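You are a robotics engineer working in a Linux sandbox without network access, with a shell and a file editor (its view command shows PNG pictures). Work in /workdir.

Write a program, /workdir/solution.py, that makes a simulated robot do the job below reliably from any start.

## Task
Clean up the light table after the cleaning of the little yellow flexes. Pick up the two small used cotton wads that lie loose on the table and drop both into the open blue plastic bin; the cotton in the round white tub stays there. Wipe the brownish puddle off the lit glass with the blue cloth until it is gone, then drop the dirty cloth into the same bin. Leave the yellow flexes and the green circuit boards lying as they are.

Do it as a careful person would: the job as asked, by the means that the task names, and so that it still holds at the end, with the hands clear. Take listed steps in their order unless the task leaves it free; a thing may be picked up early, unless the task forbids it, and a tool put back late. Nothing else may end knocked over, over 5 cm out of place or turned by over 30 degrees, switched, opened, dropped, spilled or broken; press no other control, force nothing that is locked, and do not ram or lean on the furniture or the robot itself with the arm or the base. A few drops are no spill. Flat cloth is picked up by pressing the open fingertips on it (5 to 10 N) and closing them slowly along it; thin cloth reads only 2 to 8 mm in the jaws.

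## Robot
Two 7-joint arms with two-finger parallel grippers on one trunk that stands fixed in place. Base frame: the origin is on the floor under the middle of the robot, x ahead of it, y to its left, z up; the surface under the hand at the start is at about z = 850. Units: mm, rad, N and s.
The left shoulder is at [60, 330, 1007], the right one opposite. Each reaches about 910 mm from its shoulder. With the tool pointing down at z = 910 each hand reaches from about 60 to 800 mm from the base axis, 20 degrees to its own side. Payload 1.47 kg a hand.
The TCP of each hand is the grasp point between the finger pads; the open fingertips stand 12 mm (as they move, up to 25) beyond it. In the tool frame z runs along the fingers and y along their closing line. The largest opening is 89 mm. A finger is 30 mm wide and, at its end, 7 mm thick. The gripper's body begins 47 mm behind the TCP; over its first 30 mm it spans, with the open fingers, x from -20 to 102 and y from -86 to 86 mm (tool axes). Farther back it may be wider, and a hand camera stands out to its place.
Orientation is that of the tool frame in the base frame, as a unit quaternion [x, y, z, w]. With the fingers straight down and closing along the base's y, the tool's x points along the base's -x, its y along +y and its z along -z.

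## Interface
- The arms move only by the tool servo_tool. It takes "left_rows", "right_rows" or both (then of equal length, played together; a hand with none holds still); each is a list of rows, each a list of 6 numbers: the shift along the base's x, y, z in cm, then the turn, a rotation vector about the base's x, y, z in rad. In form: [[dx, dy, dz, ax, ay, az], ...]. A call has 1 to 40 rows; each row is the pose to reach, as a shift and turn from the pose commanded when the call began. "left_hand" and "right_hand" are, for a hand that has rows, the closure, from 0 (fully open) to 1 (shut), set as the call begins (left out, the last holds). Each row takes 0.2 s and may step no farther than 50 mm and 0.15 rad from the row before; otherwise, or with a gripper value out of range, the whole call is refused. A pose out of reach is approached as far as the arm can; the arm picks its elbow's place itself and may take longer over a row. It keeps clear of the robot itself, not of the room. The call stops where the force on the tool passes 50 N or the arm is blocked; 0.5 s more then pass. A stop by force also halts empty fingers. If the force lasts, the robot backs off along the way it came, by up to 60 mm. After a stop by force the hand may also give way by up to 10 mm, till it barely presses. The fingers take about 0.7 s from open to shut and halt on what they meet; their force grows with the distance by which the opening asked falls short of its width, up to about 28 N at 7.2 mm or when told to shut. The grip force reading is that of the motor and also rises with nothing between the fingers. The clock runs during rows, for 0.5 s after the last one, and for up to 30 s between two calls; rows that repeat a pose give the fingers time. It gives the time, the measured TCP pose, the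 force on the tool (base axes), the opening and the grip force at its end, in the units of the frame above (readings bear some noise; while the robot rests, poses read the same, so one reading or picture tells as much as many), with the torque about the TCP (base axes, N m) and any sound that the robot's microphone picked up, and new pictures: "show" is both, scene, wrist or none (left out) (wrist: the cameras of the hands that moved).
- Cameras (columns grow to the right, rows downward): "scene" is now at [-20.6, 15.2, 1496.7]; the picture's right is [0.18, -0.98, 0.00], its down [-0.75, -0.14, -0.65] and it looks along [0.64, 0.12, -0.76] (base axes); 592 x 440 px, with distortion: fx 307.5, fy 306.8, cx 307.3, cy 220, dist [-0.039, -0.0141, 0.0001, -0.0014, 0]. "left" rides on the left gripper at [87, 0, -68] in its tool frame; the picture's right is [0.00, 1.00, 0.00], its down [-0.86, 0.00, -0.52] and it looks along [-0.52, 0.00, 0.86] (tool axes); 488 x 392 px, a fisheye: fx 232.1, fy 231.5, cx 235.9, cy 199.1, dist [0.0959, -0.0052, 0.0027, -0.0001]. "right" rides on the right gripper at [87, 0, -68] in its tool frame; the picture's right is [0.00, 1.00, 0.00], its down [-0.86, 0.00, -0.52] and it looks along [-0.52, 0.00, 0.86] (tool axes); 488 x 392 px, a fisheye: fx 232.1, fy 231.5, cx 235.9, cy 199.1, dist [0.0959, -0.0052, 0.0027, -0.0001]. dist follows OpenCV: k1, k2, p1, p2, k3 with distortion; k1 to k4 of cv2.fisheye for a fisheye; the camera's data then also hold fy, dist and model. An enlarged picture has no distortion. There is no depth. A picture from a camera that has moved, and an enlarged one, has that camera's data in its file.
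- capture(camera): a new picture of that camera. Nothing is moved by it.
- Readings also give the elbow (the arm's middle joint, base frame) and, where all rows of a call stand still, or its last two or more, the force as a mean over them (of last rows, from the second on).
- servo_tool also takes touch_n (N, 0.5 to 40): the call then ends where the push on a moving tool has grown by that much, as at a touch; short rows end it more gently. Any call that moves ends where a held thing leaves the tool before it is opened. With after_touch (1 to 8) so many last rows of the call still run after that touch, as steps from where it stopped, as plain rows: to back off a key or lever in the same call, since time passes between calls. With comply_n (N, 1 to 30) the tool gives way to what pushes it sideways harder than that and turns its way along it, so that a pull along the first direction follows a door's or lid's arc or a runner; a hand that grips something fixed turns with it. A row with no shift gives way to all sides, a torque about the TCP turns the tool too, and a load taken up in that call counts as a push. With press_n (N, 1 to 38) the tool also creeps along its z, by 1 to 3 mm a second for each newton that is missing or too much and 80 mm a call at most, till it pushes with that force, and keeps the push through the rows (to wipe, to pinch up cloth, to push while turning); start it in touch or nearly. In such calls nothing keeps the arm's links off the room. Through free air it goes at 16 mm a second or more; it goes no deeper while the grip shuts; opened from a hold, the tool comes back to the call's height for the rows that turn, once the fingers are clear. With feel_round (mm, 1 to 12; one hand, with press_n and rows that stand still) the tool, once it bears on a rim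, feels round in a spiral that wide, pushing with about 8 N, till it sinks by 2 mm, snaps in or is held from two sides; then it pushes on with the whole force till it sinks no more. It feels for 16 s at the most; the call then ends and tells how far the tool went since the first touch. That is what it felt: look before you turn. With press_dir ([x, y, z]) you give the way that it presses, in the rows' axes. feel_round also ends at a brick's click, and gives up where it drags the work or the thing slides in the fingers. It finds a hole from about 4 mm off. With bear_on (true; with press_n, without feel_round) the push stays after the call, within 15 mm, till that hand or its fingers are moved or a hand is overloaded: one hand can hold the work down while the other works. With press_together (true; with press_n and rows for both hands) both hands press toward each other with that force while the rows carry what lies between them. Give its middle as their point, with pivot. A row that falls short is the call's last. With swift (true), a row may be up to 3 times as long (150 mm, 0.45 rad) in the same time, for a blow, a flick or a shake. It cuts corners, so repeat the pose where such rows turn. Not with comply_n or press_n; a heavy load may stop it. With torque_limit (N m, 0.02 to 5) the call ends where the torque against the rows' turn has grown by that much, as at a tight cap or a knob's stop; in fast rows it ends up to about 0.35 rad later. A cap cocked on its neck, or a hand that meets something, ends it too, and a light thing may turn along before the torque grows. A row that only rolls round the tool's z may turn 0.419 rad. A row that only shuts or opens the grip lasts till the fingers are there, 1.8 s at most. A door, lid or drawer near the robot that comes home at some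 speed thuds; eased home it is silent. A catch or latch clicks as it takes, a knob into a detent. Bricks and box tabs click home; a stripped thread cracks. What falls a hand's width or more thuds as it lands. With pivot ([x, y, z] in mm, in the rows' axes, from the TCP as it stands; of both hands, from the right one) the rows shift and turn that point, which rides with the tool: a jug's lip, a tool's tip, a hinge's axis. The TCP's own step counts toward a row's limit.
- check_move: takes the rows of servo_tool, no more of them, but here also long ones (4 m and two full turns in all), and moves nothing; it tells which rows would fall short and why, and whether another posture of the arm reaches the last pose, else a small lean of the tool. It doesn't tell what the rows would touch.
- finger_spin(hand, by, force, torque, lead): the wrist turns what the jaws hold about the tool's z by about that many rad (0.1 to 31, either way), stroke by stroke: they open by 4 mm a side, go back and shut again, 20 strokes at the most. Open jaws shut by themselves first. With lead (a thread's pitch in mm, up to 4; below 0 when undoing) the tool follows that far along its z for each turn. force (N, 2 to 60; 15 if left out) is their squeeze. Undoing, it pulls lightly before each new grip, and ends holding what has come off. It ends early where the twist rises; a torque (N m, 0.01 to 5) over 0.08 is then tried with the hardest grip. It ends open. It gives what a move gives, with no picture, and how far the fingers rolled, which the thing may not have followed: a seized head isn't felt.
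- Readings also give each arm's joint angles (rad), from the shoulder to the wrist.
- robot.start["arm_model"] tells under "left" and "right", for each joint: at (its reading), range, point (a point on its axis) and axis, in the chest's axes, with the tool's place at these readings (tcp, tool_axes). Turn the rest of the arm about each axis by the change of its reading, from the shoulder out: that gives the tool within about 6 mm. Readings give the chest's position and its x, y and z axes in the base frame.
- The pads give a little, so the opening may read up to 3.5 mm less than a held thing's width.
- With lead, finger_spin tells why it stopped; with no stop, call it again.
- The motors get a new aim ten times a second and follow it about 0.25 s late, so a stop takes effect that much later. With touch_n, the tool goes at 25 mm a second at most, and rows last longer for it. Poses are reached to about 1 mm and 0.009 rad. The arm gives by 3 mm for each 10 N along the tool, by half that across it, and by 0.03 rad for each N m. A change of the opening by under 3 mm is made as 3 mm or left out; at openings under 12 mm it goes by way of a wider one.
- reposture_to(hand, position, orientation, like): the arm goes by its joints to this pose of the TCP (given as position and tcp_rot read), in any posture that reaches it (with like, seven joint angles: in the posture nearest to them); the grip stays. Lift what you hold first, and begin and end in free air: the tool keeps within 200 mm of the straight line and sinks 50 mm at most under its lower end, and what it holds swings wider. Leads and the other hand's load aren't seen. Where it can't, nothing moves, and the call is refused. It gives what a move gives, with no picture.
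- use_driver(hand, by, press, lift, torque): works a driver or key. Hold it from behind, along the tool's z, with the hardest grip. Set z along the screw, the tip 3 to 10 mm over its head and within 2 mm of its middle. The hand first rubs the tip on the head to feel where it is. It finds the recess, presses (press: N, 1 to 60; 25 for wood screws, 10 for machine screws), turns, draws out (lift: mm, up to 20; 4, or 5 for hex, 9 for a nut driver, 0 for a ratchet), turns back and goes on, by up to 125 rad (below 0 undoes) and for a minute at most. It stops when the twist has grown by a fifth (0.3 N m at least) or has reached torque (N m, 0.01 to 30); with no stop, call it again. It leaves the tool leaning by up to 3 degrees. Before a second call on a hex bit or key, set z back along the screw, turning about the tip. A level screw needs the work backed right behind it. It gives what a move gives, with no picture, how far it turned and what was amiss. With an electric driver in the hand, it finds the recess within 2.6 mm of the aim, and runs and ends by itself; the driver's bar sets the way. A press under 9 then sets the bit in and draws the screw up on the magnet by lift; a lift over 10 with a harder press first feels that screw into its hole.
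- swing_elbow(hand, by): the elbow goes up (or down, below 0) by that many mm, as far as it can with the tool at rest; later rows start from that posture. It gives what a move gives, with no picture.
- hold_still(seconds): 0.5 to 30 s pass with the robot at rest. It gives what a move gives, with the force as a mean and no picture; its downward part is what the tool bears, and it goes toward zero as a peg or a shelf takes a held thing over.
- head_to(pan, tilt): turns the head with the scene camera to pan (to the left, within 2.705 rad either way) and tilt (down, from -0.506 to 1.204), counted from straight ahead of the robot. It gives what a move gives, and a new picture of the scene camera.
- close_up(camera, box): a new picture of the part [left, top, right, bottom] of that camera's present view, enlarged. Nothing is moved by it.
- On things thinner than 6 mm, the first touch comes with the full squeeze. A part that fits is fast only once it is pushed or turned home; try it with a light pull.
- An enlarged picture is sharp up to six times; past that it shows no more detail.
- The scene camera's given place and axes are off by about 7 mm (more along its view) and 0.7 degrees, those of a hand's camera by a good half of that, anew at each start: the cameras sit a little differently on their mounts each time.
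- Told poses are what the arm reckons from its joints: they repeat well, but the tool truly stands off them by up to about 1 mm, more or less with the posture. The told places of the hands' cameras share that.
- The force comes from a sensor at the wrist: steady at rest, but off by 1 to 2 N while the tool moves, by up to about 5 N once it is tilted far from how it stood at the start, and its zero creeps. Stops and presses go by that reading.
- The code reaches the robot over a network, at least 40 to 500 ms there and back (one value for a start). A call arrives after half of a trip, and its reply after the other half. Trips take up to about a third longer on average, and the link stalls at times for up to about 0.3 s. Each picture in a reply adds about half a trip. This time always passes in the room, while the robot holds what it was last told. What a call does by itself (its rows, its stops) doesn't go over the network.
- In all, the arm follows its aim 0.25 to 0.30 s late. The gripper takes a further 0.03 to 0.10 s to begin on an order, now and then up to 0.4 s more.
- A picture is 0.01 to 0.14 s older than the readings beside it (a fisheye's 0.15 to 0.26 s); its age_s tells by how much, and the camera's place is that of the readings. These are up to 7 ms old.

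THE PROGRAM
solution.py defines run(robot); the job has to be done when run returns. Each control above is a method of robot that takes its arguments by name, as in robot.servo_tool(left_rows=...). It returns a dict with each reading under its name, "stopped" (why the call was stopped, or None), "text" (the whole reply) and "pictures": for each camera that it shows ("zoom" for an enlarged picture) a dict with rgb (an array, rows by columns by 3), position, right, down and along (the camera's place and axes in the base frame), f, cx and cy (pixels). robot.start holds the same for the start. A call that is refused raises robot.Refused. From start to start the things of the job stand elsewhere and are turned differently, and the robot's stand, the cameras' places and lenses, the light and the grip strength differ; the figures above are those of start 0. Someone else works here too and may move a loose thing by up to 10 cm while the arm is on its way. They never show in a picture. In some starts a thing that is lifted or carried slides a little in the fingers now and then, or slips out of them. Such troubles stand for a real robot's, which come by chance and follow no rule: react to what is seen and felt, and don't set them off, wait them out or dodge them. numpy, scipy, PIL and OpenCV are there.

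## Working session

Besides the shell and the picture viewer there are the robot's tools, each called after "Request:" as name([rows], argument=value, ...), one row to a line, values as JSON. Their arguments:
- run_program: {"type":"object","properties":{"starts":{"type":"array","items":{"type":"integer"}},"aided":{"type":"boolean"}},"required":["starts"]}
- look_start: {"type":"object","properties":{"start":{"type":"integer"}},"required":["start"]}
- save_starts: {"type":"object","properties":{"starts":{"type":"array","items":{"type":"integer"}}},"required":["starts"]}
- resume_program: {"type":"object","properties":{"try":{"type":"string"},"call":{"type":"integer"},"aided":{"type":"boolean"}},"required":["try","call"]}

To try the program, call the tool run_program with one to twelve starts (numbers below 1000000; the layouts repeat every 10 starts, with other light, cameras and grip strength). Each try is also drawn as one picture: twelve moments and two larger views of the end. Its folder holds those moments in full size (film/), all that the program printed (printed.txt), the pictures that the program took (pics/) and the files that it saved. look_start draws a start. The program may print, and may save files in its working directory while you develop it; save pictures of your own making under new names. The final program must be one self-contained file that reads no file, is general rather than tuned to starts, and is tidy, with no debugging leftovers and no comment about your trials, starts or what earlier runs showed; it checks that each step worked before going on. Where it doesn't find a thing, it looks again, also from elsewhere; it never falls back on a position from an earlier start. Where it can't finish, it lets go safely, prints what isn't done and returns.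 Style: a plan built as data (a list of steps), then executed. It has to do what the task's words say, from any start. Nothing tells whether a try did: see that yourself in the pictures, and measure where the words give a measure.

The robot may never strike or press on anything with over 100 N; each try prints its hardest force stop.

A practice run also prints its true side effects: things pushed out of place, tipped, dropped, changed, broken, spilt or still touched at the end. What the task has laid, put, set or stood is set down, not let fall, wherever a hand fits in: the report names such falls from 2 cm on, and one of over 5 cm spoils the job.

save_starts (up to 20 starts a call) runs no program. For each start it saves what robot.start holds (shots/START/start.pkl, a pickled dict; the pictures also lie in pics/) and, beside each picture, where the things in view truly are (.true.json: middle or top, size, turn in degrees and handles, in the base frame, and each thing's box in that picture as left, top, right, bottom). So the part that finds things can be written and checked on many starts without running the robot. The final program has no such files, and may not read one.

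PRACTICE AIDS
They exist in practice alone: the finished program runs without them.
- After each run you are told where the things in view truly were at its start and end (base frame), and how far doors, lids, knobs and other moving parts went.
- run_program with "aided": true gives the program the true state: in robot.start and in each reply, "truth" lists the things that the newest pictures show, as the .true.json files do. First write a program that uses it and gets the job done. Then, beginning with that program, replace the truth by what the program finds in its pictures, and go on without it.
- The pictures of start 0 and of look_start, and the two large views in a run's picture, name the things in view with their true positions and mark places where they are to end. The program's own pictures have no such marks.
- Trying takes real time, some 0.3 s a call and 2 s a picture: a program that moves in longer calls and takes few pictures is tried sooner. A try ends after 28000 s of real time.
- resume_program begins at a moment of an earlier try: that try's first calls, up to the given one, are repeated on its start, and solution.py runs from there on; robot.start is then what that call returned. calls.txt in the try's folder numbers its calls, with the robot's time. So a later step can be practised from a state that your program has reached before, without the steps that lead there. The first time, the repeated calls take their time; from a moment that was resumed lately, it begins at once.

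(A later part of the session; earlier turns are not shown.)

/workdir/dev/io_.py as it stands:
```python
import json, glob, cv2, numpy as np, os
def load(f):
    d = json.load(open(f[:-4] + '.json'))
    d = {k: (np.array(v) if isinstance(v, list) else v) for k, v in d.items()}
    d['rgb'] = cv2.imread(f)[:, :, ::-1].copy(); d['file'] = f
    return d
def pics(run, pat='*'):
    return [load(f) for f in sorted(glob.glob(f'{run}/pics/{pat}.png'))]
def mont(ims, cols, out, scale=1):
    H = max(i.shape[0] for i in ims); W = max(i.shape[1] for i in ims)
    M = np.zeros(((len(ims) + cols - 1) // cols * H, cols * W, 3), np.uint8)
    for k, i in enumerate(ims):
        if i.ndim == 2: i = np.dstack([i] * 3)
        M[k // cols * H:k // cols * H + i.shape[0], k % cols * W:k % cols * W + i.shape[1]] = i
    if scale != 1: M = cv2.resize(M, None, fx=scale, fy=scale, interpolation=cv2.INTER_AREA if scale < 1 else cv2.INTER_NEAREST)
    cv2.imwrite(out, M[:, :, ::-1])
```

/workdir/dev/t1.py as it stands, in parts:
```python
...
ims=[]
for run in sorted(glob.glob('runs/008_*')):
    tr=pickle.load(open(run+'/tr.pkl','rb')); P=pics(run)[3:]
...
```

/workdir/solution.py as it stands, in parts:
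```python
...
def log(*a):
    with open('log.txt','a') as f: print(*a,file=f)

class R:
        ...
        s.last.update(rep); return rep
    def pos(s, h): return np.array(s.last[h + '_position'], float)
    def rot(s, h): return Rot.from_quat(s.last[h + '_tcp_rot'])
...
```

View /workdir/view/a.png

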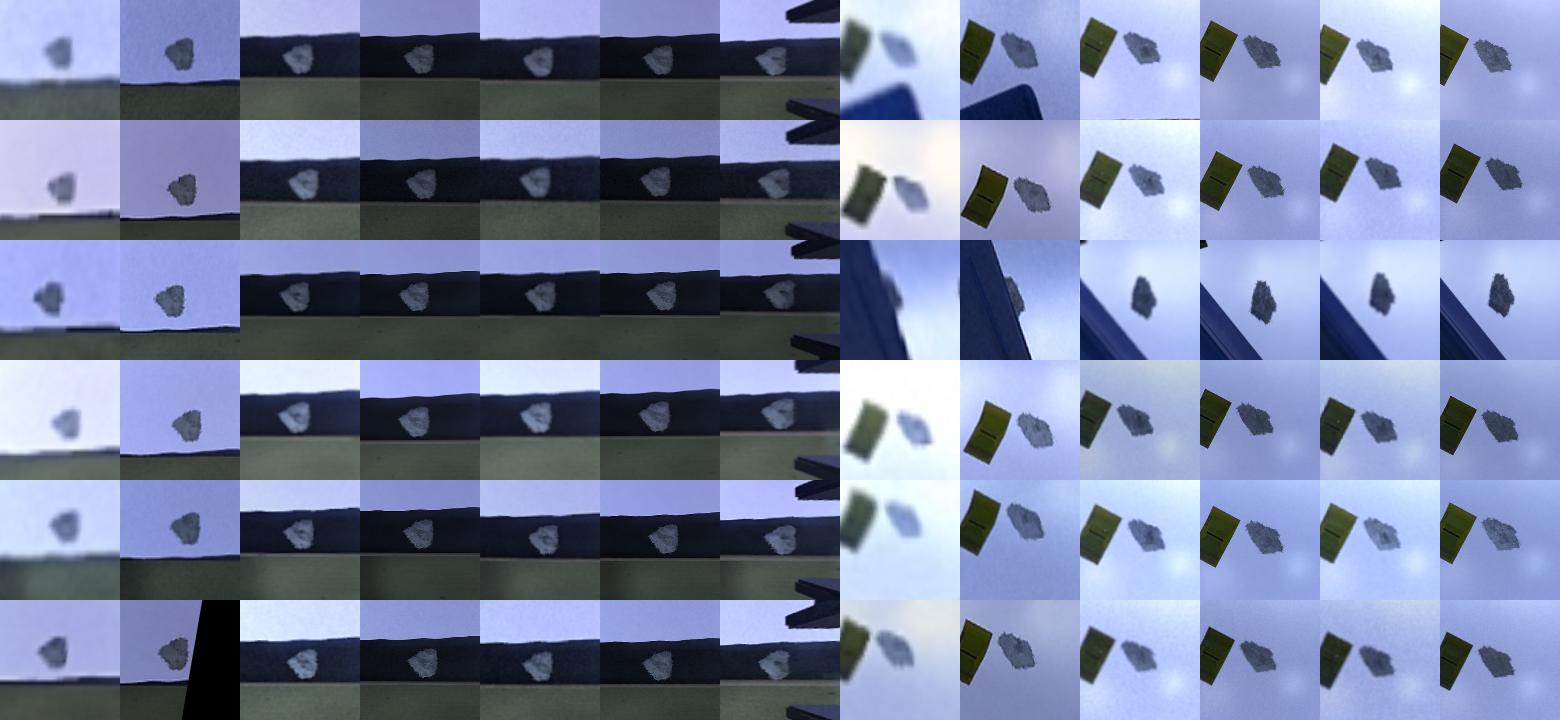

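```bash
cd /workdir; mkdir -p src; cat > src/10_head.py <<'E'
"""Clean up the light table: bin the two loose cotton wads, wipe up the puddle, bin the cloth.

Lengths are in mm, angles in rad and forces in N; places are in the robot's base frame.
"""
import math
from collections import namedtuple
from itertools import product

import cv2
import numpy as np
from scipy import ndimage
from scipy.optimize import minimize
from scipy.spatial.transform import Rotation

TABLE = 850.0                   # height of the glass and of the mat before it
WAD_COUNT = 2
WAD_Z = TABLE + 4               # height of a lying wad's middle
BIN_LENGTH, BIN_WIDTH, BIN_HEIGHT = 235.0, 150.0, 125.0
BIN_LIP = 62.0                  # height of the bin's low front wall
RIM = TABLE + BIN_HEIGHT

E
cat > src/20_pictures.py <<'E'

# ---------------------------------------------------------------- pictures

def project(pic, points):
    """Columns and rows at which a picture shows these points; far negative if out of its view."""
    ray = np.asarray(points, float) - pic["position"]
    x, y, z = ray @ pic["right"], ray @ pic["down"], ray @ pic["along"]
    off = np.maximum(np.hypot(x, y), 1e-9)
    angle = np.arctan2(off, z)
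    k = pic.get("dist")
    if pic.get("model") == "fisheye":
        in_view = angle < 1.08
        a2 = angle ** 2
        radius = angle * (1 + a2 * (k[0] + a2 * (k[1] + a2 * (k[2] + a2 * k[3]))))
        u, v = x / off * radius, y / off * radius
    else:
        in_view = angle < 0.95
        depth = np.where(in_view, z, 1e9)
        u, v = x / depth, y / depth
        if k is not None:
            r2 = u * u + v * v
            gain = 1 + r2 * (k[0] + r2 * (k[1] + r2 * k[4]))
            u, v = (u * gain + 2 * k[2] * u * v + k[3] * (r2 + 2 * u * u),
                    v * gain + 2 * k[3] * u * v + k[2] * (r2 + 2 * v * v))
    return (np.where(in_view, pic["f"] * u + pic["cx"], -999.0),
            np.where(in_view, pic.get("fy", pic["f"]) * v + pic["cy"], -999.0))


def tones(rgb):
    """Log brightness, redness and blueness: differences of these do not depend on the exposure."""
    red, green, blue = np.moveaxis(np.log(rgb.astype(np.float32) + 6), -1, 0)
    return np.dstack([(red + green + blue) / 3, red - green, blue - green])


def disc(radius):
    size = 2 * int(round(radius)) + 1
    return cv2.getStructuringElement(cv2.MORPH_ELLIPSE, (size, size))


def opened(mask, radius):
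    return cv2.morphologyEx(mask.astype(np.uint8), cv2.MORPH_OPEN, disc(radius)) > 0


def grown(mask, radius):
    return cv2.distanceTransform((~mask).astype(np.uint8), cv2.DIST_L2, 5) <= radius


def blobs(mask, least):
    """The connected parts of a mask that have at least so many cells, the largest first."""
    _, labels, stats, _ = cv2.connectedComponentsWithStats(mask.astype(np.uint8))
    order = 1 + np.argsort(-stats[1:, cv2.CC_STAT_AREA])
    return [labels == k for k in order if stats[k, cv2.CC_STAT_AREA] >= least]


def at_height(xy, z):
    xy = np.asarray(xy, float)
    return np.concatenate([xy, np.full(xy.shape[:-1] + (1,), float(z))], axis=-1)


class TopView:
    """A picture redrawn on a level plane, in square cells, about a given middle."""

    def __init__(self, pic, middle, half, cell, z=TABLE):
        axes = [m + np.arange(-h, h, cell) for m, h in zip(middle, np.broadcast_to(half, 2))]
        self.xy = np.dstack(np.meshgrid(*axes, indexing="ij"))
        self.cell = cell
        u, v = (a.astype(np.float32) for a in project(pic, at_height(self.xy, z)))
        rows, columns = pic["rgb"].shape[:2]
        self.seen = (u > 0) & (v > 0) & (u < columns - 1) & (v < rows - 1)
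        self.rgb = cv2.remap(pic["rgb"], u, v, cv2.INTER_LINEAR, borderMode=cv2.BORDER_REPLICATE)
        self.tones = cv2.GaussianBlur(tones(self.rgb), (0, 0), max(0.8, 0.7 / cell))

E
cat > src/30_wads.py <<'E'

# ---------------------------------------------------------------- finding the wads

Wad = namedtuple("Wad", "middle points contrast width length fill grain")
RING = 19.0                     # a circle this far from a wad's middle lies wholly on its background


def stands_out(inner, outer):
    """How clearly a grey patch differs from its background; from 1 on it is a thing of its own."""
    step = outer - inner
    return np.maximum.reduce([step[..., 0] / 0.17, -step[..., 0] / 0.5,
                              np.hypot(step[..., 1], step[..., 2]) / 0.28])


def grey_patches(view):
    """All small grey patches that differ from what lies round them on every side."""
    kernel = disc(4.5 / view.cell).astype(np.float32)
    inner = cv2.filter2D(view.tones, -1, kernel / kernel.sum())
    angles = np.arange(16) * math.pi / 8
    ring = np.rint(RING / view.cell * np.c_[np.cos(angles), np.sin(angles)]).astype(int)
    contrasts = [stands_out(inner, np.roll(view.tones, -step, (0, 1))) for step in ring]
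    contrast = np.partition(contrasts, 1, axis=0)[1]
    grey = (np.abs(inner[..., 1] + 0.03) < 0.17) & (inner[..., 2] > -0.04) & (inner[..., 2] < 0.48)
    whole = ~grown(np.pad(~view.seen, 1, constant_values=True), RING / view.cell + 3)[1:-1, 1:-1]
    found = []
    for core in blobs((contrast > 1) & grey & whole, 6 / view.cell ** 2):
        centre = np.array(ndimage.maximum_position(ndimage.distance_transform_edt(core)))
        patch = outline_patch(view, centre, inner[tuple(centre)], ring, contrast[tuple(centre)])
        if patch and all(np.linalg.norm(patch.middle - other.middle) > 12 for other in found):
            found.append(patch)
    return found


def outline_patch(view, centre, colour, ring, contrast):
    """Cut a patch out of its background and measure it."""
    reach = np.abs(ring).max() + 2
    window = tuple(slice(c - reach, c + reach + 1) for c in centre)
    near = view.tones[window]
    backgrounds = near[ring[:, 0] + reach, ring[:, 1] + reach]
    backgrounds = backgrounds[stands_out(colour, backgrounds) > 1]
    own = np.linalg.norm(near - colour, axis=-1)
    other = np.linalg.norm(near[:, :, None] - backgrounds, axis=-1).min(axis=-1)
    mask = opened(ndimage.binary_fill_holes(own < other), 2.5 / view.cell)
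    labels, _ = ndimage.label(mask)
    if not labels[reach, reach]:
        return None
    mask = labels == labels[reach, reach]
    points = view.xy[window][mask]
    width, length = np.sort(cv2.minAreaRect(points.astype(np.float32))[1]) + view.cell
    ripple = near[..., 0] - cv2.GaussianBlur(near[..., 0], (0, 0), 2 / view.cell)
    inside = ~grown(~mask, 3.5 / view.cell)
    grain = ripple[inside].std() if inside.any() else 0.0
    return Wad(points.mean(axis=0), points, float(contrast), width, length,
               len(points) * view.cell ** 2 / (width * length), grain)

E
cat > dev/build.sh <<'E'
#!/bin/bash
cd /workdir; cat src/[0-9]*.py > dev/sol.py; python3 -m py_compile dev/sol.py && [ "$1" = go ] && cp dev/sol.py solution.py; true
E
chmod +x dev/build.sh; dev/build.sh; cat > dev/t2.py <<'E'
import sys; sys.path.insert(0,'dev')
from io_ import *; import sol as S, pickle, time
ims=[]; tp=[]
for run in sorted(glob.glob('runs/008_*')):
    tr=pickle.load(open(run+'/tr.pkl','rb')); P=pics(run)[3:]
    for i,p in enumerate(P):
        if 1<=i<=6: v=S.TopView(p,(500,50),(350,750),1.0,854)
        elif i in (8,10): v=S.TopView(p,tr['a'],70,0.5,854)
        elif i in (15,17): v=S.TopView(p,tr['b'],70,0.5,854)
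        elif i in (12,13,14): v=S.TopView(p,p['position'][:2],260,1.0,854)
        else: continue
        t=time.time(); W=S.grey_patches(v); dt=time.time()-t
        for w in W:
            d=min(np.linalg.norm(w.middle-tr[k]) for k in 'ab')
            s=f"{run[-3:]} {i} {w.middle.round()} c={w.contrast:.1f} w={w.width:.0f} l={w.length:.0f} fill={w.fill:.2f} gr={w.grain:.3f}"
            if d<20: tp.append((i,d,w.contrast,w.width,w.length,w.fill,w.grain))
            elif w.width>=11 and w.length<42:
                print(len(ims),s); im=S.TopView(p,w.middle,40,0.8,854).rgb[::-1,::-1].copy(); cv2.putText(im,str(len(ims)),(2,12),0,.45,(255,0,0)); ims.append(im)
tp=np.array(tp); np.set_printoptions(precision=3,suppress=True)
for name,sel in (('head',tp[:,0]<=6),('zoom',np.isin(tp[:,0],(8,10,15,17))),('wrist',np.isin(tp[:,0],(12,13,14)))):
    print(name,sel.sum(),tp[sel,1:].min(0),tp[sel,1:].max(0))
print(dt); mont(ims,12,'view/a.png')
E
python3 dev/t2.py
```

```text
0 rt1 1 [633. 641.] c=3.2 w=15 l=34 fill=0.71 gr=0.029
1 rt1 1 [724. 733.] c=1.6 w=13 l=17 fill=0.70 gr=0.031
2 rt1 1 [715. 770.] c=1.2 w=13 l=25 fill=0.58 gr=0.029
3 rt1 1 [463. 547.] c=1.4 w=12 l=21 fill=0.62 gr=0.065
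4 rt1 1 [460. 471.] c=1.3 w=11 l=11 fill=0.69 gr=0.000
5 rt1 2 [ 802. -174.] c=2.9 w=15 l=32 fill=0.70 gr=0.025
6 rt1 2 [ 460. -105.] c=1.0 w=12 l=40 fill=0.79 gr=0.065
7 rt1 2 [461. -43.] c=1.1 w=14 l=26 fill=0.62 gr=0.081
8 rt1 3 [ 460. -224.] c=1.9 w=13 l=16 fill=0.76 gr=0.086
9 rt1 3 [ 602. -449.] c=1.2 w=12 l=35 fill=0.50 gr=0.060
10 rt1 5 [ 432. -189.] c=1.3 w=13 l=15 fill=0.73 gr=0.054
11 rt1 5 [455. 144.] c=1.2 w=14 l=20 fill=0.62 gr=0.051
12 rt1 6 [ 333. -404.] c=1.6 w=17 l=22 fill=0.57 gr=0.070
13 rt1 6 [ 459. -225.] c=1.7 w=12 l=13 fill=0.65 gr=0.000
14 rt1 6 [ 464. -467.] c=1.9 w=11 l=26 fill=0.66 gr=0.037
15 rt1 12 [ 452. -223.] c=1.8 w=12 l=16 fill=0.81 gr=0.042
16 rt1 12 [ 451. -107.] c=1.5 w=11 l=31 fill=0.80 gr=0.043
17 rt1 12 [ 444. -312.] c=1.3 w=19 l=38 fill=0.45 gr=0.043
18 rt1 12 [451.  20.] c=1.2 w=11 l=20 fill=0.77 gr=0.035
19 rt1 12 [ 232. -117.] c=1.1 w=13 l=18 fill=0.66 gr=0.000
20 rt1 13 [258. 265.] c=1.7 w=12 l=30 fill=0.64 gr=0.091
21 rt1 14 [624. 426.] c=1.1 w=13 l=37 fill=0.62 gr=0.059
22 t12 1 [609. 621.] c=3.2 w=15 l=34 fill=0.71 gr=0.031
23 t12 1 [445. 366.] c=2.2 w=21 l=36 fill=0.63 gr=0.044
24 t12 1 [445. 525.] c=1.2 w=11 l=26 fill=0.81 gr=0.051
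25 t12 1 [820. 470.] c=1.4 w=13 l=29 fill=0.93 gr=0.134
26 t12 1 [589. 434.] c=1.2 w=12 l=36 fill=0.73 gr=0.098
27 t12 2 [ 782. -171.] c=2.6 w=16 l=30 fill=0.76 gr=0.041
28 t12 2 [451. -46.] c=1.1 w=12 l=21 fill=0.63 gr=0.037
29 t12 2 [ 425. -192.] c=1.0 w=13 l=23 fill=0.56 gr=0.029
30 t12 3 [ 593. -441.] c=1.2 w=12 l=34 fill=0.54 gr=0.013
31 t12 3 [ 630. -327.] c=1.5 w=11 l=30 fill=0.72 gr=0.030
32 t12 3 [ 424. -190.] c=1.0 w=13 l=21 fill=0.63 gr=0.015
33 t12 3 [ 531. -310.] c=1.2 w=14 l=34 fill=0.84 gr=0.016
34 t12 4 [445. 366.] c=2.3 w=24 l=38 fill=0.62 gr=0.053
35 t12 4 [445. 526.] c=1.4 w=13 l=30 fill=0.79 gr=0.063
36 t12 4 [424. 397.] c=1.1 w=12 l=19 fill=0.60 gr=0.038
37 t12 6 [ 450. -223.] c=1.7 w=19 l=20 fill=0.59 gr=0.097
38 t12 6 [ 459. -458.] c=1.4 w=19 l=27 fill=0.48 gr=0.036
39 t12 12 [ 449. -227.] c=1.4 w=13 l=19 fill=0.68 gr=0.062
40 t12 12 [480. -74.] c=1.0 w=19 l=36 fill=0.73 gr=0.046
41 t12 14 [406. 298.] c=1.4 w=14 l=41 fill=0.76 gr=0.072
42 t15 1 [619. 706.] c=3.3 w=16 l=34 fill=0.71 gr=0.039
43 t15 1 [468. 442.] c=1.5 w=13 l=31 fill=0.59 gr=0.020
44 t15 1 [476. 356.] c=1.3 w=12 l=37 fill=0.63 gr=0.050
45 t15 1 [604. 561.] c=1.3 w=19 l=39 fill=0.69 gr=0.018
46 t15 1 [454. 376.] c=1.3 w=19 l=39 fill=0.61 gr=0.080
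47 t15 2 [ 792. -116.] c=2.6 w=16 l=29 fill=0.77 gr=0.029
48 t15 2 [ 451. -169.] c=1.4 w=12 l=14 fill=0.51 gr=0.000
49 t15 2 [456.  14.] c=1.2 w=11 l=19 fill=0.79 gr=0.086
50 t15 3 [ 557. -256.] c=1.3 w=11 l=35 fill=0.75 gr=0.016
51 t15 3 [ 459. -510.] c=1.7 w=11 l=26 fill=0.76 gr=0.058
52 t15 3 [ 457. -426.] c=1.8 w=12 l=26 fill=0.62 gr=0.045
53 t15 3 [ 514. -348.] c=1.1 w=13 l=26 fill=0.71 gr=0.046
54 t15 3 [ 587. -393.] c=1.1 w=15 l=37 fill=0.67 gr=0.033
55 t15 3 [ 579. -667.] c=1.6 w=13 l=33 fill=0.84 gr=0.050
56 t15 3 [ 591. -346.] c=1.4 w=12 l=29 fill=0.70 gr=0.035
57 t15 4 [468. 442.] c=1.2 w=13 l=31 fill=0.60 gr=0.018
58 t15 5 [ 456. -167.] c=1.6 w=12 l=18 fill=0.80 gr=0.000
59 t15 6 [ 326. -367.] c=1.7 w=20 l=25 fill=0.53 gr=0.061
60 t15 6 [ 511. -347.] c=1.0 w=12 l=32 fill=0.68 gr=0.054
61 t15 12 [ 451. -171.] c=1.4 w=18 l=20 fill=0.65 gr=0.059
62 t15 12 [454.   6.] c=1.7 w=11 l=23 fill=0.77 gr=0.067
63 t15 12 [ 426. -138.] c=1.1 w=14 l=22 fill=0.66 gr=0.058
64 t15 12 [452. -75.] c=1.0 w=11 l=16 fill=0.57 gr=0.000
65 t15 14 [516. 477.] c=1.2 w=13 l=16 fill=0.69 gr=0.020
66 t17 1 [611. 567.] c=3.7 w=15 l=33 fill=0.70 gr=0.024
67 t17 1 [696. 655.] c=1.8 w=11 l=19 fill=0.63 gr=0.058
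68 t17 1 [447. 474.] c=1.6 w=12 l=25 fill=0.80 gr=0.042
69 t17 2 [ 788. -226.] c=2.8 w=15 l=33 fill=0.71 gr=0.028
70 t17 2 [453. -98.] c=1.5 w=12 l=19 fill=0.66 gr=0.024
71 t17 2 [452.  33.] c=1.4 w=12 l=17 fill=0.65 gr=0.064
72 t17 2 [453. -28.] c=1.0 w=13 l=32 fill=0.71 gr=0.104
73 t17 3 [ 789. -227.] c=2.4 w=16 l=31 fill=0.74 gr=0.025
74 t17 3 [ 452. -278.] c=1.7 w=14 l=18 fill=0.60 gr=0.000
75 t17 3 [ 463. -501.] c=1.3 w=12 l=26 fill=0.58 gr=0.057
76 t17 3 [ 645. -380.] c=2.0 w=11 l=12 fill=0.80 gr=0.023
77 t17 5 [ 453. -162.] c=1.0 w=12 l=39 fill=0.86 gr=0.063
78 t17 5 [ 453. -100.] c=1.3 w=12 l=20 fill=0.64 gr=0.000
79 t17 5 [396. 103.] c=1.1 w=11 l=15 fill=0.66 gr=0.037
80 t17 5 [452.  35.] c=1.1 w=12 l=19 fill=0.57 gr=0.000
81 t17 6 [ 464. -501.] c=1.6 w=11 l=26 fill=0.69 gr=0.037
82 t17 6 [ 454. -277.] c=1.7 w=13 l=15 fill=0.71 gr=0.016
83 t17 12 [ 454. -272.] c=1.5 w=16 l=18 fill=0.69 gr=0.031
84 t17 14 [379. 267.] c=1.0 w=12 l=21 fill=0.57 gr=0.059
85 rt3 1 [643. 638.] c=2.9 w=17 l=34 fill=0.73 gr=0.037
86 rt3 1 [734. 733.] c=1.4 w=18 l=19 fill=0.73 gr=0.025
87 rt3 2 [ 807. -180.] c=3.1 w=16 l=33 fill=0.74 gr=0.026
88 rt3 2 [461. -75.] c=1.4 w=21 l=23 fill=0.72 gr=0.066
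89 rt3 2 [583.  78.] c=1.1 w=17 l=23 fill=0.73 gr=0.028
90 rt3 3 [ 461. -228.] c=1.7 w=18 l=19 fill=0.65 gr=0.060
91 rt3 3 [ 465. -555.] c=1.5 w=11 l=26 fill=0.74 gr=0.055
92 rt3 3 [ 649. -338.] c=1.6 w=11 l=30 fill=0.59 gr=0.032
93 rt3 3 [ 465. -471.] c=1.4 w=13 l=27 fill=0.63 gr=0.045
94 rt3 3 [ 626. -577.] c=1.3 w=12 l=17 fill=0.73 gr=0.047
95 rt3 3 [ 627. -561.] c=1.2 w=14 l=37 fill=0.68 gr=0.039
96 rt3 5 [461. -74.] c=2.0 w=15 l=24 fill=0.67 gr=0.063
97 rt3 5 [ 265. -145.] c=1.6 w=11 l=17 fill=0.61 gr=0.000
98 rt3 5 [ 232. -114.] c=1.1 w=12 l=20 fill=0.60 gr=0.000
99 rt3 5 [335. -66.] c=1.4 w=14 l=34 fill=0.55 gr=0.060
100 rt3 5 [ 436. -193.] c=1.1 w=13 l=17 fill=0.66 gr=0.075
101 rt3 6 [ 334. -406.] c=1.6 w=11 l=21 fill=0.72 gr=0.062
102 rt3 6 [ 463. -228.] c=1.4 w=12 l=18 fill=0.75 gr=0.082
103 rt3 12 [ 458. -225.] c=1.5 w=12 l=16 fill=0.74 gr=0.063
104 rt3 12 [332. -66.] c=1.5 w=15 l=34 fill=0.52 gr=0.053
105 rt3 12 [ 231. -117.] c=1.1 w=13 l=13 fill=0.62 gr=0.000
106 rt3 12 [470. -77.] c=1.3 w=11 l=27 fill=0.69 gr=0.013
107 rt8 1 [632. 542.] c=4.2 w=16 l=34 fill=0.71 gr=0.033
108 rt8 1 [721. 634.] c=2.1 w=15 l=23 fill=0.68 gr=0.047
109 rt8 1 [607. 360.] c=1.4 w=13 l=28 fill=0.87 gr=0.107
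110 rt8 1 [462. 447.] c=1.2 w=13 l=29 fill=0.81 gr=0.050
111 rt8 2 [ 462. -138.] c=1.4 w=13 l=21 fill=0.58 gr=0.028
112 rt8 2 [461.  -2.] c=1.0 w=13 l=22 fill=0.77 gr=0.080
113 rt8 3 [ 802. -269.] c=3.0 w=16 l=32 fill=0.76 gr=0.074
114 rt8 3 [ 644. -420.] c=1.3 w=13 l=30 fill=0.76 gr=0.024
115 rt8 3 [ 459. -317.] c=1.3 w=18 l=22 fill=0.54 gr=0.032
116 rt8 5 [421. -64.] c=1.1 w=23 l=34 fill=0.64 gr=0.057
117 rt8 6 [ 460. -317.] c=1.5 w=13 l=19 fill=0.62 gr=0.000
118 rt8 6 [ 231. -210.] c=1.2 w=12 l=15 fill=0.71 gr=0.000
119 rt8 6 [ 460. -195.] c=1.2 w=12 l=35 fill=0.79 gr=0.079
120 rt8 12 [251. -22.] c=2.1 w=16 l=17 fill=0.79 gr=0.186
121 rt8 12 [ 448. -325.] c=1.3 w=13 l=16 fill=0.55 gr=0.008
122 rt8 12 [ 444. -411.] c=1.7 w=19 l=26 fill=0.73 gr=0.110
123 rt8 13 [172.  53.] c=1.0 w=13 l=32 fill=0.87 gr=0.035
124 rt8 13 [ 350. -165.] c=1.3 w=11 l=16 fill=0.72 gr=0.033
125 rt8 13 [172.  67.] c=1.2 w=13 l=39 fill=0.74 gr=0.039
head 14 [ 4.76   1.287  7.794 23.     0.692  0.   ] [14.374  4.023 21.    32.305  0.762  0.044]
zoom 24 [ 0.135  1.076 19.283 20.     0.688  0.026] [ 6.251  5.915 21.529 29.345  0.742  0.071]
wrist 7 [ 2.37   1.385 16.556 21.523  0.669  0.028] [ 9.072  6.549 20.646 29.2    0.736  0.05 ]
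0.06708550453186035
```

View /workdir/view/a.png

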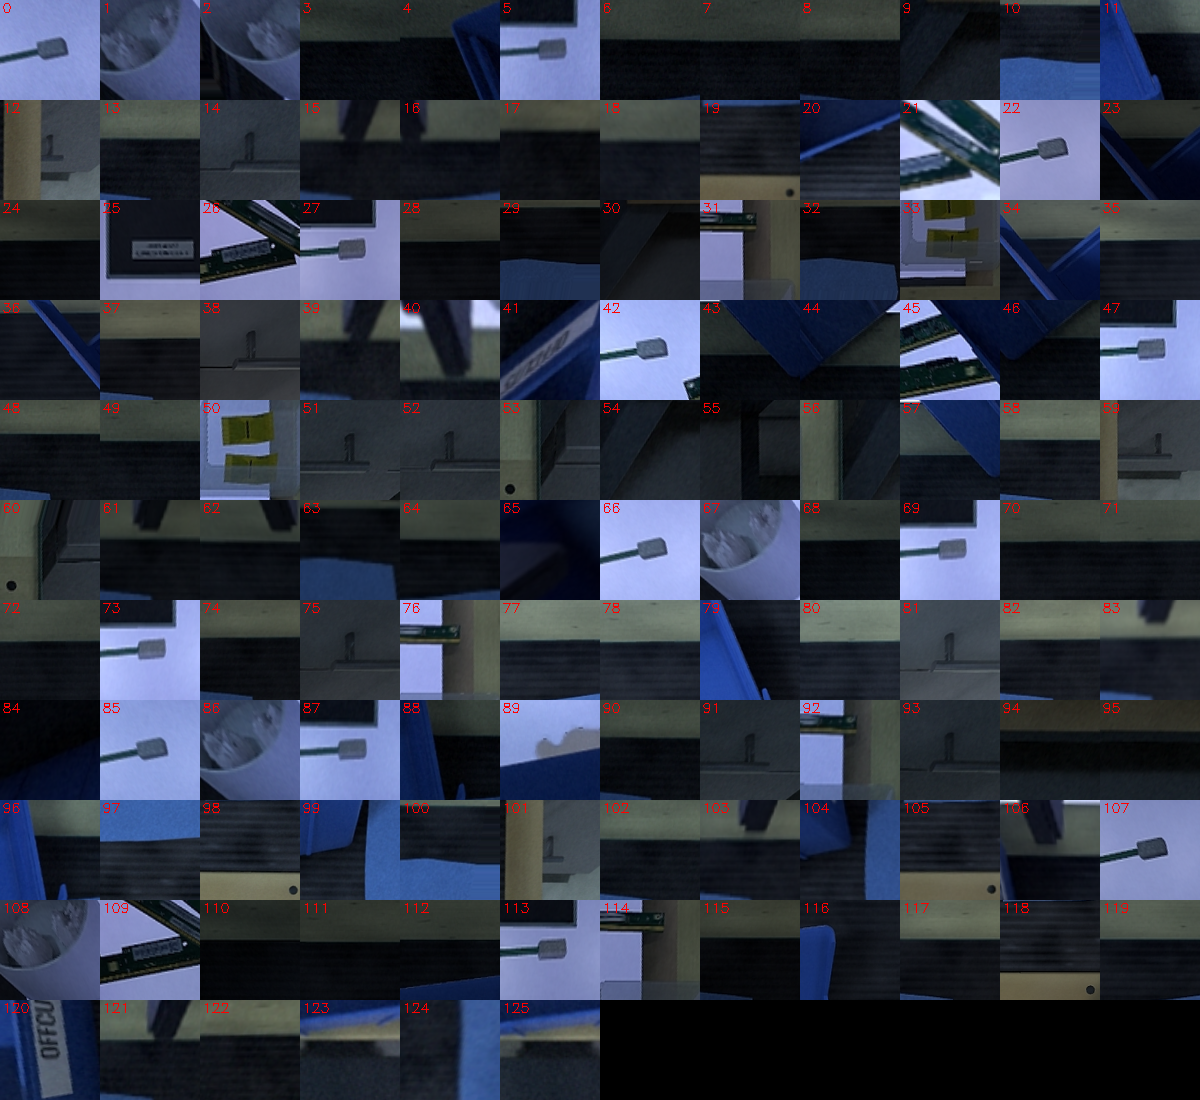

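```bash
cd /workdir; cat >> src/20_pictures.py <<'E'

    def lit(self):
        """Where the lit glass shows."""
        light = self.tones[..., 0]
        level = np.percentile(light[self.seen], 97) if self.seen.any() else 0.0
        return self.seen & (light > max(level - 0.42, math.log(115))) & (self.tones[..., 1] > -0.2)

E
cat > src/30_wads.py <<'E'

# ---------------------------------------------------------------- finding the wads

Wad = namedtuple("Wad", "middle points contrast width length fill grain")
RING = 19.0                     # a circle this far from a wad's middle lies wholly on its background


def stands_out(patch, background, lit):
    """How unlike a grey patch its background is: lit, much darker, or coloured. From 1 on it counts.

    Cotton in the white tub has none of these round it.
    """
    light, red, blue = np.moveaxis(background - patch, -1, 0)
    return np.maximum.reduce([lit * light / 0.14, -light / 0.55, -blue / 0.18, -red / 0.25])


def find_wads(view):
    """The loose cotton wads in a top view, the clearest first."""
    kernel = disc(4.5 / view.cell).astype(np.float32)
    inner = cv2.filter2D(view.tones, -1, kernel / kernel.sum())
    lit = view.lit()
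    angles = np.arange(16) * math.pi / 8
    ring = np.rint(RING / view.cell * np.c_[np.cos(angles), np.sin(angles)]).astype(int)
    contrast = np.partition([stands_out(inner, np.roll(view.tones, -step, (0, 1)), np.roll(lit, -step, (0, 1)))
                             for step in ring], 1, axis=0)[1]
    light, red, blue = np.moveaxis(inner, -1, 0)
    grey = (light > math.log(42)) & (np.abs(red + 0.03) < 0.17) & (blue > -0.02) & (blue < 0.48)
    whole = ~grown(np.pad(~view.seen, 1, constant_values=True), RING / view.cell + 3)[1:-1, 1:-1]
    wads = []
    for core in blobs((contrast > 1) & grey & whole, 8 / view.cell ** 2):
        centre = ndimage.maximum_position(ndimage.distance_transform_edt(core))
        wad = cut_out(view, centre, inner[centre], ring, lit, contrast[centre])
        if (wad and 11 <= wad.width <= 30 and 17 <= wad.length <= 38 and 0.55 < wad.fill < 0.86
                and not has_stalk(view, wad, lit)
                and all(np.linalg.norm(wad.middle - other.middle) > 12 for other in wads)):
            wads.append(wad)
    return sorted(wads, key=lambda wad: -wad.contrast)


def cut_out(view, centre, colour, ring, lit, contrast):
    """Part a grey patch from its background and measure it."""
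    reach = np.abs(ring).max() + 2
    window = tuple(slice(c - reach, c + reach + 1) for c in centre)
    near = view.tones[window]
    on_ring = tuple((ring + reach).T)
    backgrounds = near[on_ring][stands_out(colour, near[on_ring], lit[window][on_ring]) > 1]
    like_patch = np.linalg.norm(near - colour, axis=-1)
    like_background = np.linalg.norm(near[:, :, None] - backgrounds, axis=-1).min(axis=-1)
    labels, _ = ndimage.label(opened(ndimage.binary_fill_holes(like_patch < like_background), 2.5 / view.cell))
    if not labels[reach, reach]:
        return None
    mask = labels == labels[reach, reach]
    points = view.xy[window][mask]
    width, length = np.sort(cv2.minAreaRect(points.astype(np.float32))[1]) + view.cell
    ripple = near[..., 0] - cv2.GaussianBlur(near[..., 0], (0, 0), 2 / view.cell)
    inside = ~grown(~mask, 3.5 / view.cell)
    grain = ripple[inside].std() if inside.any() else 0.0
    return Wad(points.mean(axis=0), points, float(contrast), width, length,
               len(points) * view.cell ** 2 / (width * length), grain)


def has_stalk(view, patch, lit):
    """Whether a thin stick leads away from a patch, which makes it the head of a swab."""
    light = view.tones[..., 0]
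    thin = cv2.morphologyEx(light, cv2.MORPH_BLACKHAT, disc(4 / view.cell)) > 0.25
    thin &= grown(lit, 5 / view.cell)
    for angle in np.arange(0, 2 * math.pi, 0.05):
        along = patch.middle + np.arange(20, 45)[:, None] * [math.cos(angle), math.sin(angle)]
        if view.sample(thin, along).mean() > 0.85:
            return True
    return False

E
cat >> src/20_pictures.py <<'E'
    def sample(self, layer, xy):
        """The values of a layer at these places; nought outside the view."""
        cells = (np.asarray(xy) - self.xy[0, 0]) / self.cell
        return ndimage.map_coordinates(layer.astype(np.float32), np.moveaxis(cells, -1, 0), order=0)

E
dev/build.sh; sed -i -e 's/S.grey_patches/S.find_wads/' -e 's/elif w.width>=11 and w.length<42:/else:/' dev/t2.py; python3 dev/t2.py | tail -32
```

```text
0 rt3 2 [583.  78.] c=1.4 w=17 l=23 fill=0.73 gr=0.028
head 12 [ 5.034  3.456 19.35  23.     0.696  0.028] [14.461  4.926 21.    32.761  0.747  0.044]
zoom 24 [ 0.205  1.529 18.16  19.911  0.685  0.026] [ 6.251  7.191 21.529 30.193  0.747  0.071]
wrist 7 [ 2.37   1.203 16.556 20.462  0.678  0.028] [ 9.071  7.837 19.783 28.577  0.749  0.05 ]
0.07216238975524902
```

View /workdir/view/a.png

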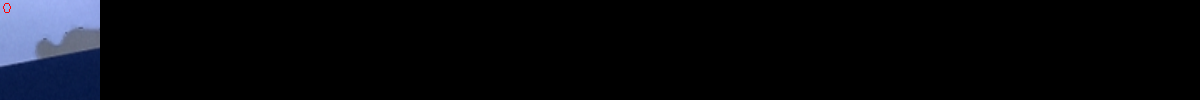

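```bash
cd /workdir; cat > dev/t3.py <<'E'
import sys; sys.path.insert(0,'dev')
from io_ import *; import sol as S, pickle, math
import itertools
np.set_printoptions(precision=2,suppress=True,linewidth=160)
def truth(s):
    th={}
    for c in ('scene','left','right'):
        for t in json.load(open(f'shots/{s}/pics/000_{c}.true.json'))['things']: th[t['name']]=t
    return th
if __name__=='__main__':
  st={}
  def add(k,T,m):
    if m.sum()>30: st.setdefault(k,[]).append(np.percentile(T[m],[10,50,90],axis=0))
  pts=[]
  for s in sorted(int(os.path.basename(p)) for p in glob.glob('shots/*')):
    d=pickle.load(open(f'shots/{s}/start.pkl','rb')); th=truth(s)
    for c,p in d['pictures'].items():
        T=cv2.GaussianBlur(S.tones(p['rgb']),(0,0),1.2); blue=(T[...,2]-T[...,1]>0.6)
        def poly(P,er):
            u,v=S.project(p,P); m=np.zeros(T.shape[:2],np.uint8)
            if u.min()<-900: return m>0
            cv2.fillConvexPoly(m,cv2.convexHull(np.c_[u,v].astype(np.int32)),1); return cv2.erode(m,S.disc(er))>0
        b=th['parts bin']; a=math.radians(b['yaw']); ex=np.array([math.cos(a),math.sin(a),0]); ey=np.array([-math.sin(a),math.cos(a),0])
        mb=poly([np.array(b['centre'])+i*75*ex+j*117*ey+[0,0,k*62] for i,j,k in itertools.product((-1,1),repeat=3)],8)
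        mc=poly(th['microfibre cloth']['corners'],7)&~mb
        cam='scene' if c=='scene' else 'wrist'
        add(('bin',cam),T,mb&blue); add(('cloth',cam),T,mc&blue)
        y0=th['microfibre cloth']['centre'][1]+202
        add(('mat',cam),T,poly([[x,y0+y,850] for x in (250,440) for y in (-370,-300)],2))
        if c=='scene' and s%10 not in (3,):
            mp=poly([[x,y0+y,850] for x in (540,575) for y in (-12,25)],1); add(('puddle',cam),T,mp)
            mg=poly([[x,y0+y,850] for x in (540,620) for y in (-120,-70)],1); add(('glass',cam),T,mg)
            if mp.sum()>30: st.setdefault(('p-g',cam),[]).append(st['puddle',cam][-1]-st['glass',cam][-1])
        for m,col in ((mb&blue,(255,60,60)),(mc&blue,(60,255,60))):
            if m.sum()>30: pts.append((T[m][::max(1,m.sum()//100)],col))
  for k,v in sorted(st.items()):
    v=np.array(v); print(k,len(v),'p10min',v[:,0].min(0),'med',v[:,1].min(0),v[:,1].max(0),'p90max',v[:,2].max(0))
  im=np.zeros((400,900,3),np.uint8)
  for P,col in pts:
    for l,r,b in P:
        cv2.circle(im,(int(b*300),int(-r*400)),0,col); cv2.circle(im,(450+int(b*300),int((5.2-l)*130)),0,col)
  mont([im],1,'view/a.png')
E
python3 dev/t3.py
```

```text
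('bin', 'scene') 32 p10min [ 2.75 -0.78  0.6 ] med [ 3.49 -0.71  0.77] [ 4.03 -0.52  0.86] p90max [ 4.23 -0.2   1.18]
('bin', 'wrist') 50 p10min [ 2.92 -0.81  0.55] med [ 3.33 -0.74  0.69] [ 3.96 -0.44  0.88] p90max [ 4.42 -0.26  1.06]
('cloth', 'scene') 32 p10min [ 4.05 -0.54  0.47] med [ 4.12 -0.52  0.48] [ 4.57 -0.37  0.57] p90max [ 4.64 -0.37  0.59]
('cloth', 'wrist') 64 p10min [ 4.08 -0.52  0.4 ] med [ 4.13 -0.52  0.41] [ 4.74 -0.29  0.56] p90max [ 4.82 -0.28  0.65]
('glass', 'scene') 28 p10min [ 5.01 -0.15  0.  ] med [ 5.24 -0.11  0.01] [ 5.54 -0.    0.29] p90max [5.55 0.01 0.36]
('mat', 'scene') 32 p10min [ 2.77 -0.25  0.14] med [ 2.89 -0.21  0.16] [ 3.62 -0.05  0.28] p90max [ 3.76 -0.03  0.32]
('mat', 'wrist') 63 p10min [ 2.86 -0.23  0.09] med [ 3.02 -0.19  0.11] [3.76 0.02 0.29] p90max [3.94 0.04 0.33]
('p-g', 'scene') 28 p10min [-0.33 -0.   -0.16] med [-0.33  0.03 -0.16] [-0.22  0.05  0.13] p90max [-0.05  0.05  0.16]
('puddle', 'scene') 28 p10min [ 4.9  -0.07  0.09] med [ 4.92 -0.06  0.11] [5.31 0.04 0.18] p90max [5.41 0.05 0.2 ]
```

View /workdir/view/a.png

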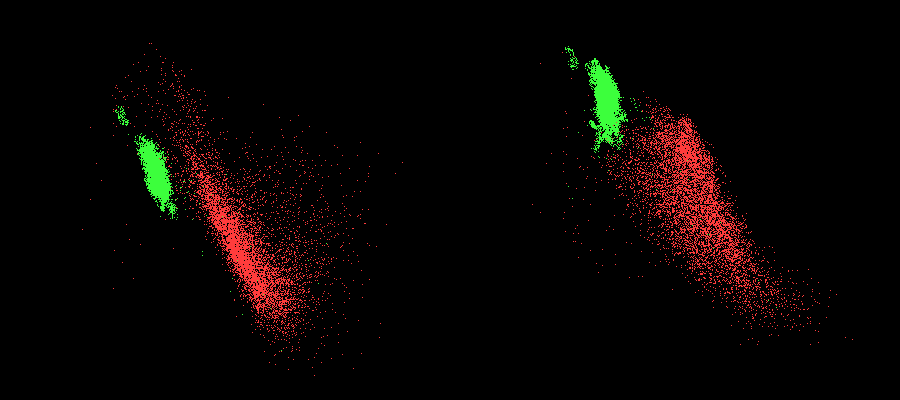

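```bash
cd /workdir; cat > src/40_bin.py <<'E'

# ---------------------------------------------------------------- finding the bin and the cloth

def bin_blue(tone):
    _, red, blue = np.moveaxis(tone, -1, 0)
    return (blue > 0.5) & (blue - red > 0.75) & (blue + 0.56 * red > 0.33)


def cloth_blue(tone):
    light, red, blue = np.moveaxis(tone, -1, 0)
    return (light > 3.5) & (blue > 0.34) & (red < -0.26) & (blue - red > 0.64) & ~bin_blue(tone)


class Bin:
    """The bin's place on the table; its heading points along it, out of its low end."""

    def __init__(self, x, y, heading):
        self.middle, self.heading = np.array([x, y]), heading
        self.axes = np.array([[math.cos(heading), math.sin(heading)], [-math.sin(heading), math.cos(heading)]])

    def local(self, xy):
        return (np.asarray(xy)[..., :2] - self.middle) @ self.axes.T

    def world(self, local):
        return np.asarray(local) @ self.axes + self.middle

    def holds(self, xy, margin=0.0):
        return (np.abs(self.local(xy)) < np.array([BIN_LENGTH, BIN_WIDTH]) / 2 + margin).all(axis=-1)

    def distance(self, points, hollow=False):
        """Distance of points from the bin: from its walls if hollow, else from its whole block."""
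        beyond = np.abs(self.local(points)) - np.array([BIN_LENGTH, BIN_WIDTH]) / 2
        inside = np.minimum(beyond.max(axis=-1), 0)
        level = np.linalg.norm(np.maximum(beyond, 0), axis=-1)
        level = level + (np.maximum(-inside - 8, 0) if hollow else inside)
        above = points[..., 2] - RIM
        return np.where(above > 0, np.hypot(np.maximum(level, 0), above), level)

    def hides(self, eye, points):
        """Which points the bin hides from an eye."""
        sight = points + np.linspace(0, 1, 60).reshape((-1,) + (1,) * points.ndim) * (eye - points)
        return (self.holds(sight, 5) & (sight[..., 2] < RIM)).any(axis=0)

    def faces(self):
        """Outlines of the four walls."""
        corners = self.world(np.array([[1, 1], [-1, 1], [-1, -1], [1, -1]]) * [BIN_LENGTH / 2, BIN_WIDTH / 2])
        share = np.linspace(0, 1, 7)[:-1, None]
        loops = [at_height(corners, TABLE)]
        for k, top in enumerate([RIM, RIM, RIM, TABLE + BIN_LIP]):
            a, b = corners[k], corners[(k + 1) % 4]
            loops.append(np.array([[*a, TABLE], [*b, TABLE], [*b, top], [*a, top]]))
        loops = np.array(loops)
        edges = loops[:, :, None] + share * (np.roll(loops, -1, axis=1) - loops)[:, :, None]
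        return edges.reshape(len(loops), -1, 3)


def point_at(pic, u, v, z):
    """Where the ray through a pixel meets a height."""
    def miss(xy):
        column, row = project(pic, at_height(xy, z))
        return (column - u) ** 2 + (row - v) ** 2
    ahead = pic["position"] + pic["along"] * (z - pic["position"][2]) / pic["along"][2]
    simplex = ahead[:2] + np.array([[0, 0], [60, 0], [0, 60]])
    return minimize(miss, ahead[:2], method="Nelder-Mead", options={"initial_simplex": simplex}).x


def find_bin(pic, known=None):
    """Fit the bin's outline to the deep blue in a picture; None if it does not fit."""
    tone = cv2.GaussianBlur(tones(pic["rgb"]), (0, 0), 1.2)
    counts = np.ones(tone.shape[:2], bool)
    if pic.get("model") == "fisheye":
        counts &= ~own_hand(tone)
    parts = blobs(opened(bin_blue(tone) & counts, 2), 1200)
    if not parts:
        return None
    blue = bin_blue(tone) & grown(parts[0], 25) & counts
    counts &= ~opened(cloth_blue(tone), 2)
    worth = np.where(blue, 1.0, -1.0 * counts).astype(np.float32)

    def misfit(place):
        drawn = np.zeros(worth.shape, np.uint8)
        for u, v in zip(*project(pic, Bin(*place).faces())):
            if (u > -900).sum() > 2:
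                cv2.fillPoly(drawn, [np.rint(np.c_[u, v][u > -900] * 16).astype(np.int32)], 1, shift=4)
        return -float(worth[drawn > 0].sum()) / blue.sum()

    def refine(place, stride):
        simplex = np.vstack([place, place + np.diag([stride, stride, stride / 100])])
        return minimize(misfit, place, method="Nelder-Mead",
                        options={"initial_simplex": simplex, "xatol": 0.2, "fatol": 2e-4})

    row, column = ndimage.center_of_mass(parts[0])
    middle = point_at(pic, column, row, TABLE + BIN_HEIGHT / 2)
    guesses = sorted((np.r_[middle, heading] for heading in np.arange(16) * math.pi / 8), key=misfit)[:4]
    if known is not None:
        guesses.append(np.r_[known.middle, known.heading])
    best = min((refine(guess, 20) for guess in guesses), key=lambda fit: fit.fun)
    best = min((refine(best.x + [0, 0, turn], 6) for turn in (0, math.pi)), key=lambda fit: fit.fun)
    found = Bin(*best.x)
    found.fit = -best.fun
    return found if best.fun < -0.7 else None


def own_hand(tone):
    """The part of a hand camera's picture where the hand itself may show, and its blind corners."""
    rows, columns = tone.shape[:2]
    v, u = np.mgrid[:rows, :columns]
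    return (v > 0.6 * rows) | (np.hypot(u - columns / 2, v - rows / 2) > 0.52 * columns)


def find_cloth(view, least=2000):
    """The places that the cloth covers in a top view, or None."""
    mask = cv2.morphologyEx((cloth_blue(view.tones) & view.seen).astype(np.uint8), cv2.MORPH_CLOSE, disc(2))
    parts = blobs(opened(mask, 6 / view.cell), least / view.cell ** 2)
    return view.xy[ndimage.binary_fill_holes(parts[0])] if parts else None

E
dev/build.sh; cat > dev/t4.py <<'E'
import sys; sys.path.insert(0,'dev')
from io_ import *; import sol as S, pickle, math, time
from t3 import truth
def err(b,t):
    if b is None: return None
    return np.r_[b.middle-t['centre'][:2],(math.degrees(b.heading)-(t['yaw']-90)+180)%360-180,b.fit].round(2)
E=[];C=[]
for s in sorted(int(os.path.basename(p)) for p in glob.glob('shots/*')):
    d=pickle.load(open(f'shots/{s}/start.pkl','rb')); th=truth(s); p=d['pictures']['scene']
    t=time.time(); b=S.find_bin(p); dt=time.time()-t; e=err(b,th['parts bin'])
    if e is None or abs(e[2])>4 or np.hypot(*e[:2])>15 or e[3]<0.85: print(s,e)
    if e is not None: E.append(e)
    c=S.find_cloth(S.TopView(p,(480,50),(330,650),2.0,852)); C.append(np.r_[c.mean(0)-th['microfibre cloth']['centre'][:2],len(c)*4/147**2])
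print(np.min(E,0),np.max(E,0),dt); print(np.min(C,0),np.max(C,0))
ims=[]
for run in sorted(glob.glob('runs/008_*')):
    tr=pickle.load(open(run+'/tr.pkl','rb')); P=pics(run)[3:]
    print(run[-3:],[err(S.find_bin(P[i]),tr['bin']) for i in (0,13,14,16)])
    for i in (13,) if len(ims)%2 else (16,):
        b=S.find_bin(P[i]); im=P[i]['rgb'].copy()
        im[S.bin_blue(cv2.GaussianBlur(S.tones(im),(0,0),1.2))]+=np.array([60,0,0],np.uint8)
        if b:
            for u,v in zip(*S.project(P[i],b.faces())): cv2.polylines(im,[np.c_[u,v].astype(np.int32)],True,(255,255,0))
        ims.append(im)
mont(ims,3,'view/a.png',0.9)
E
python3 dev/t4.py
```

```text
5 [13.8  24.13  1.96  0.9 ]
16 [ 15.63 -12.71  -3.06   0.88]
20 [20.91  1.78 -1.36  0.91]
22 [ 5.71 -1.27  4.72  0.87]
25 [  16.81   18.43 -179.25    0.91]
28 [15.14 10.97  1.87  0.9 ]
35 [6.64 9.91 0.15 0.82]
37 [14.99  1.81 -1.11  0.93]
38 [15.49  4.73  0.13  0.93]
[  -2.16  -14.49 -179.25    0.82] [20.91 24.13  4.72  0.95] 0.17953872680664062
[-12.82 -15.74   1.03] [22.43 13.09  1.2 ]
rt1 [array([7.42, 2.27, 1.65, 0.93]), array([-0.72, -9.71, -0.62,  0.96]), array([ 4.2 , -2.21, -0.26,  0.99]), array([-24.96, -47.79,  89.03,   0.96])]
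t12 [array([ 0.44, -4.12,  1.91,  0.91]), array([-1.92, -0.72, -0.5 ,  0.96]), array([-1.58, -6.17,  1.06,  0.93]), array([ 10.72,  58.85, -90.41,   0.88])]
t15 [array([ 8.  , 13.8 ,  0.16,  0.95]), array([-1.  ,  2.81,  0.64,  0.97]), array([ 18.53, -29.64,  91.03,   0.81]), array([ 21.11, -31.05, -90.32,   0.85])]
t17 [array([  3.19, -13.06,  -2.47,   0.92]), array([ 7.83, -4.14, -0.43,  0.97]), array([-2.51,  4.03,  0.17,  0.99]), None]
rt3 [array([11.2 , -0.54, -0.45,  0.94]), array([ 2.1 , -1.5 ,  0.15,  0.96]), array([ 17.85, -16.45,  13.13,   0.88]), array([-1.61, -1.49, -0.52,  0.98])]
rt8 [array([14.24,  3.05, -0.04,  0.91]), array([ 7.37, -6.21,  0.72,  0.95]), array([-41.78,  33.33,  88.76,   0.98]), None]
```

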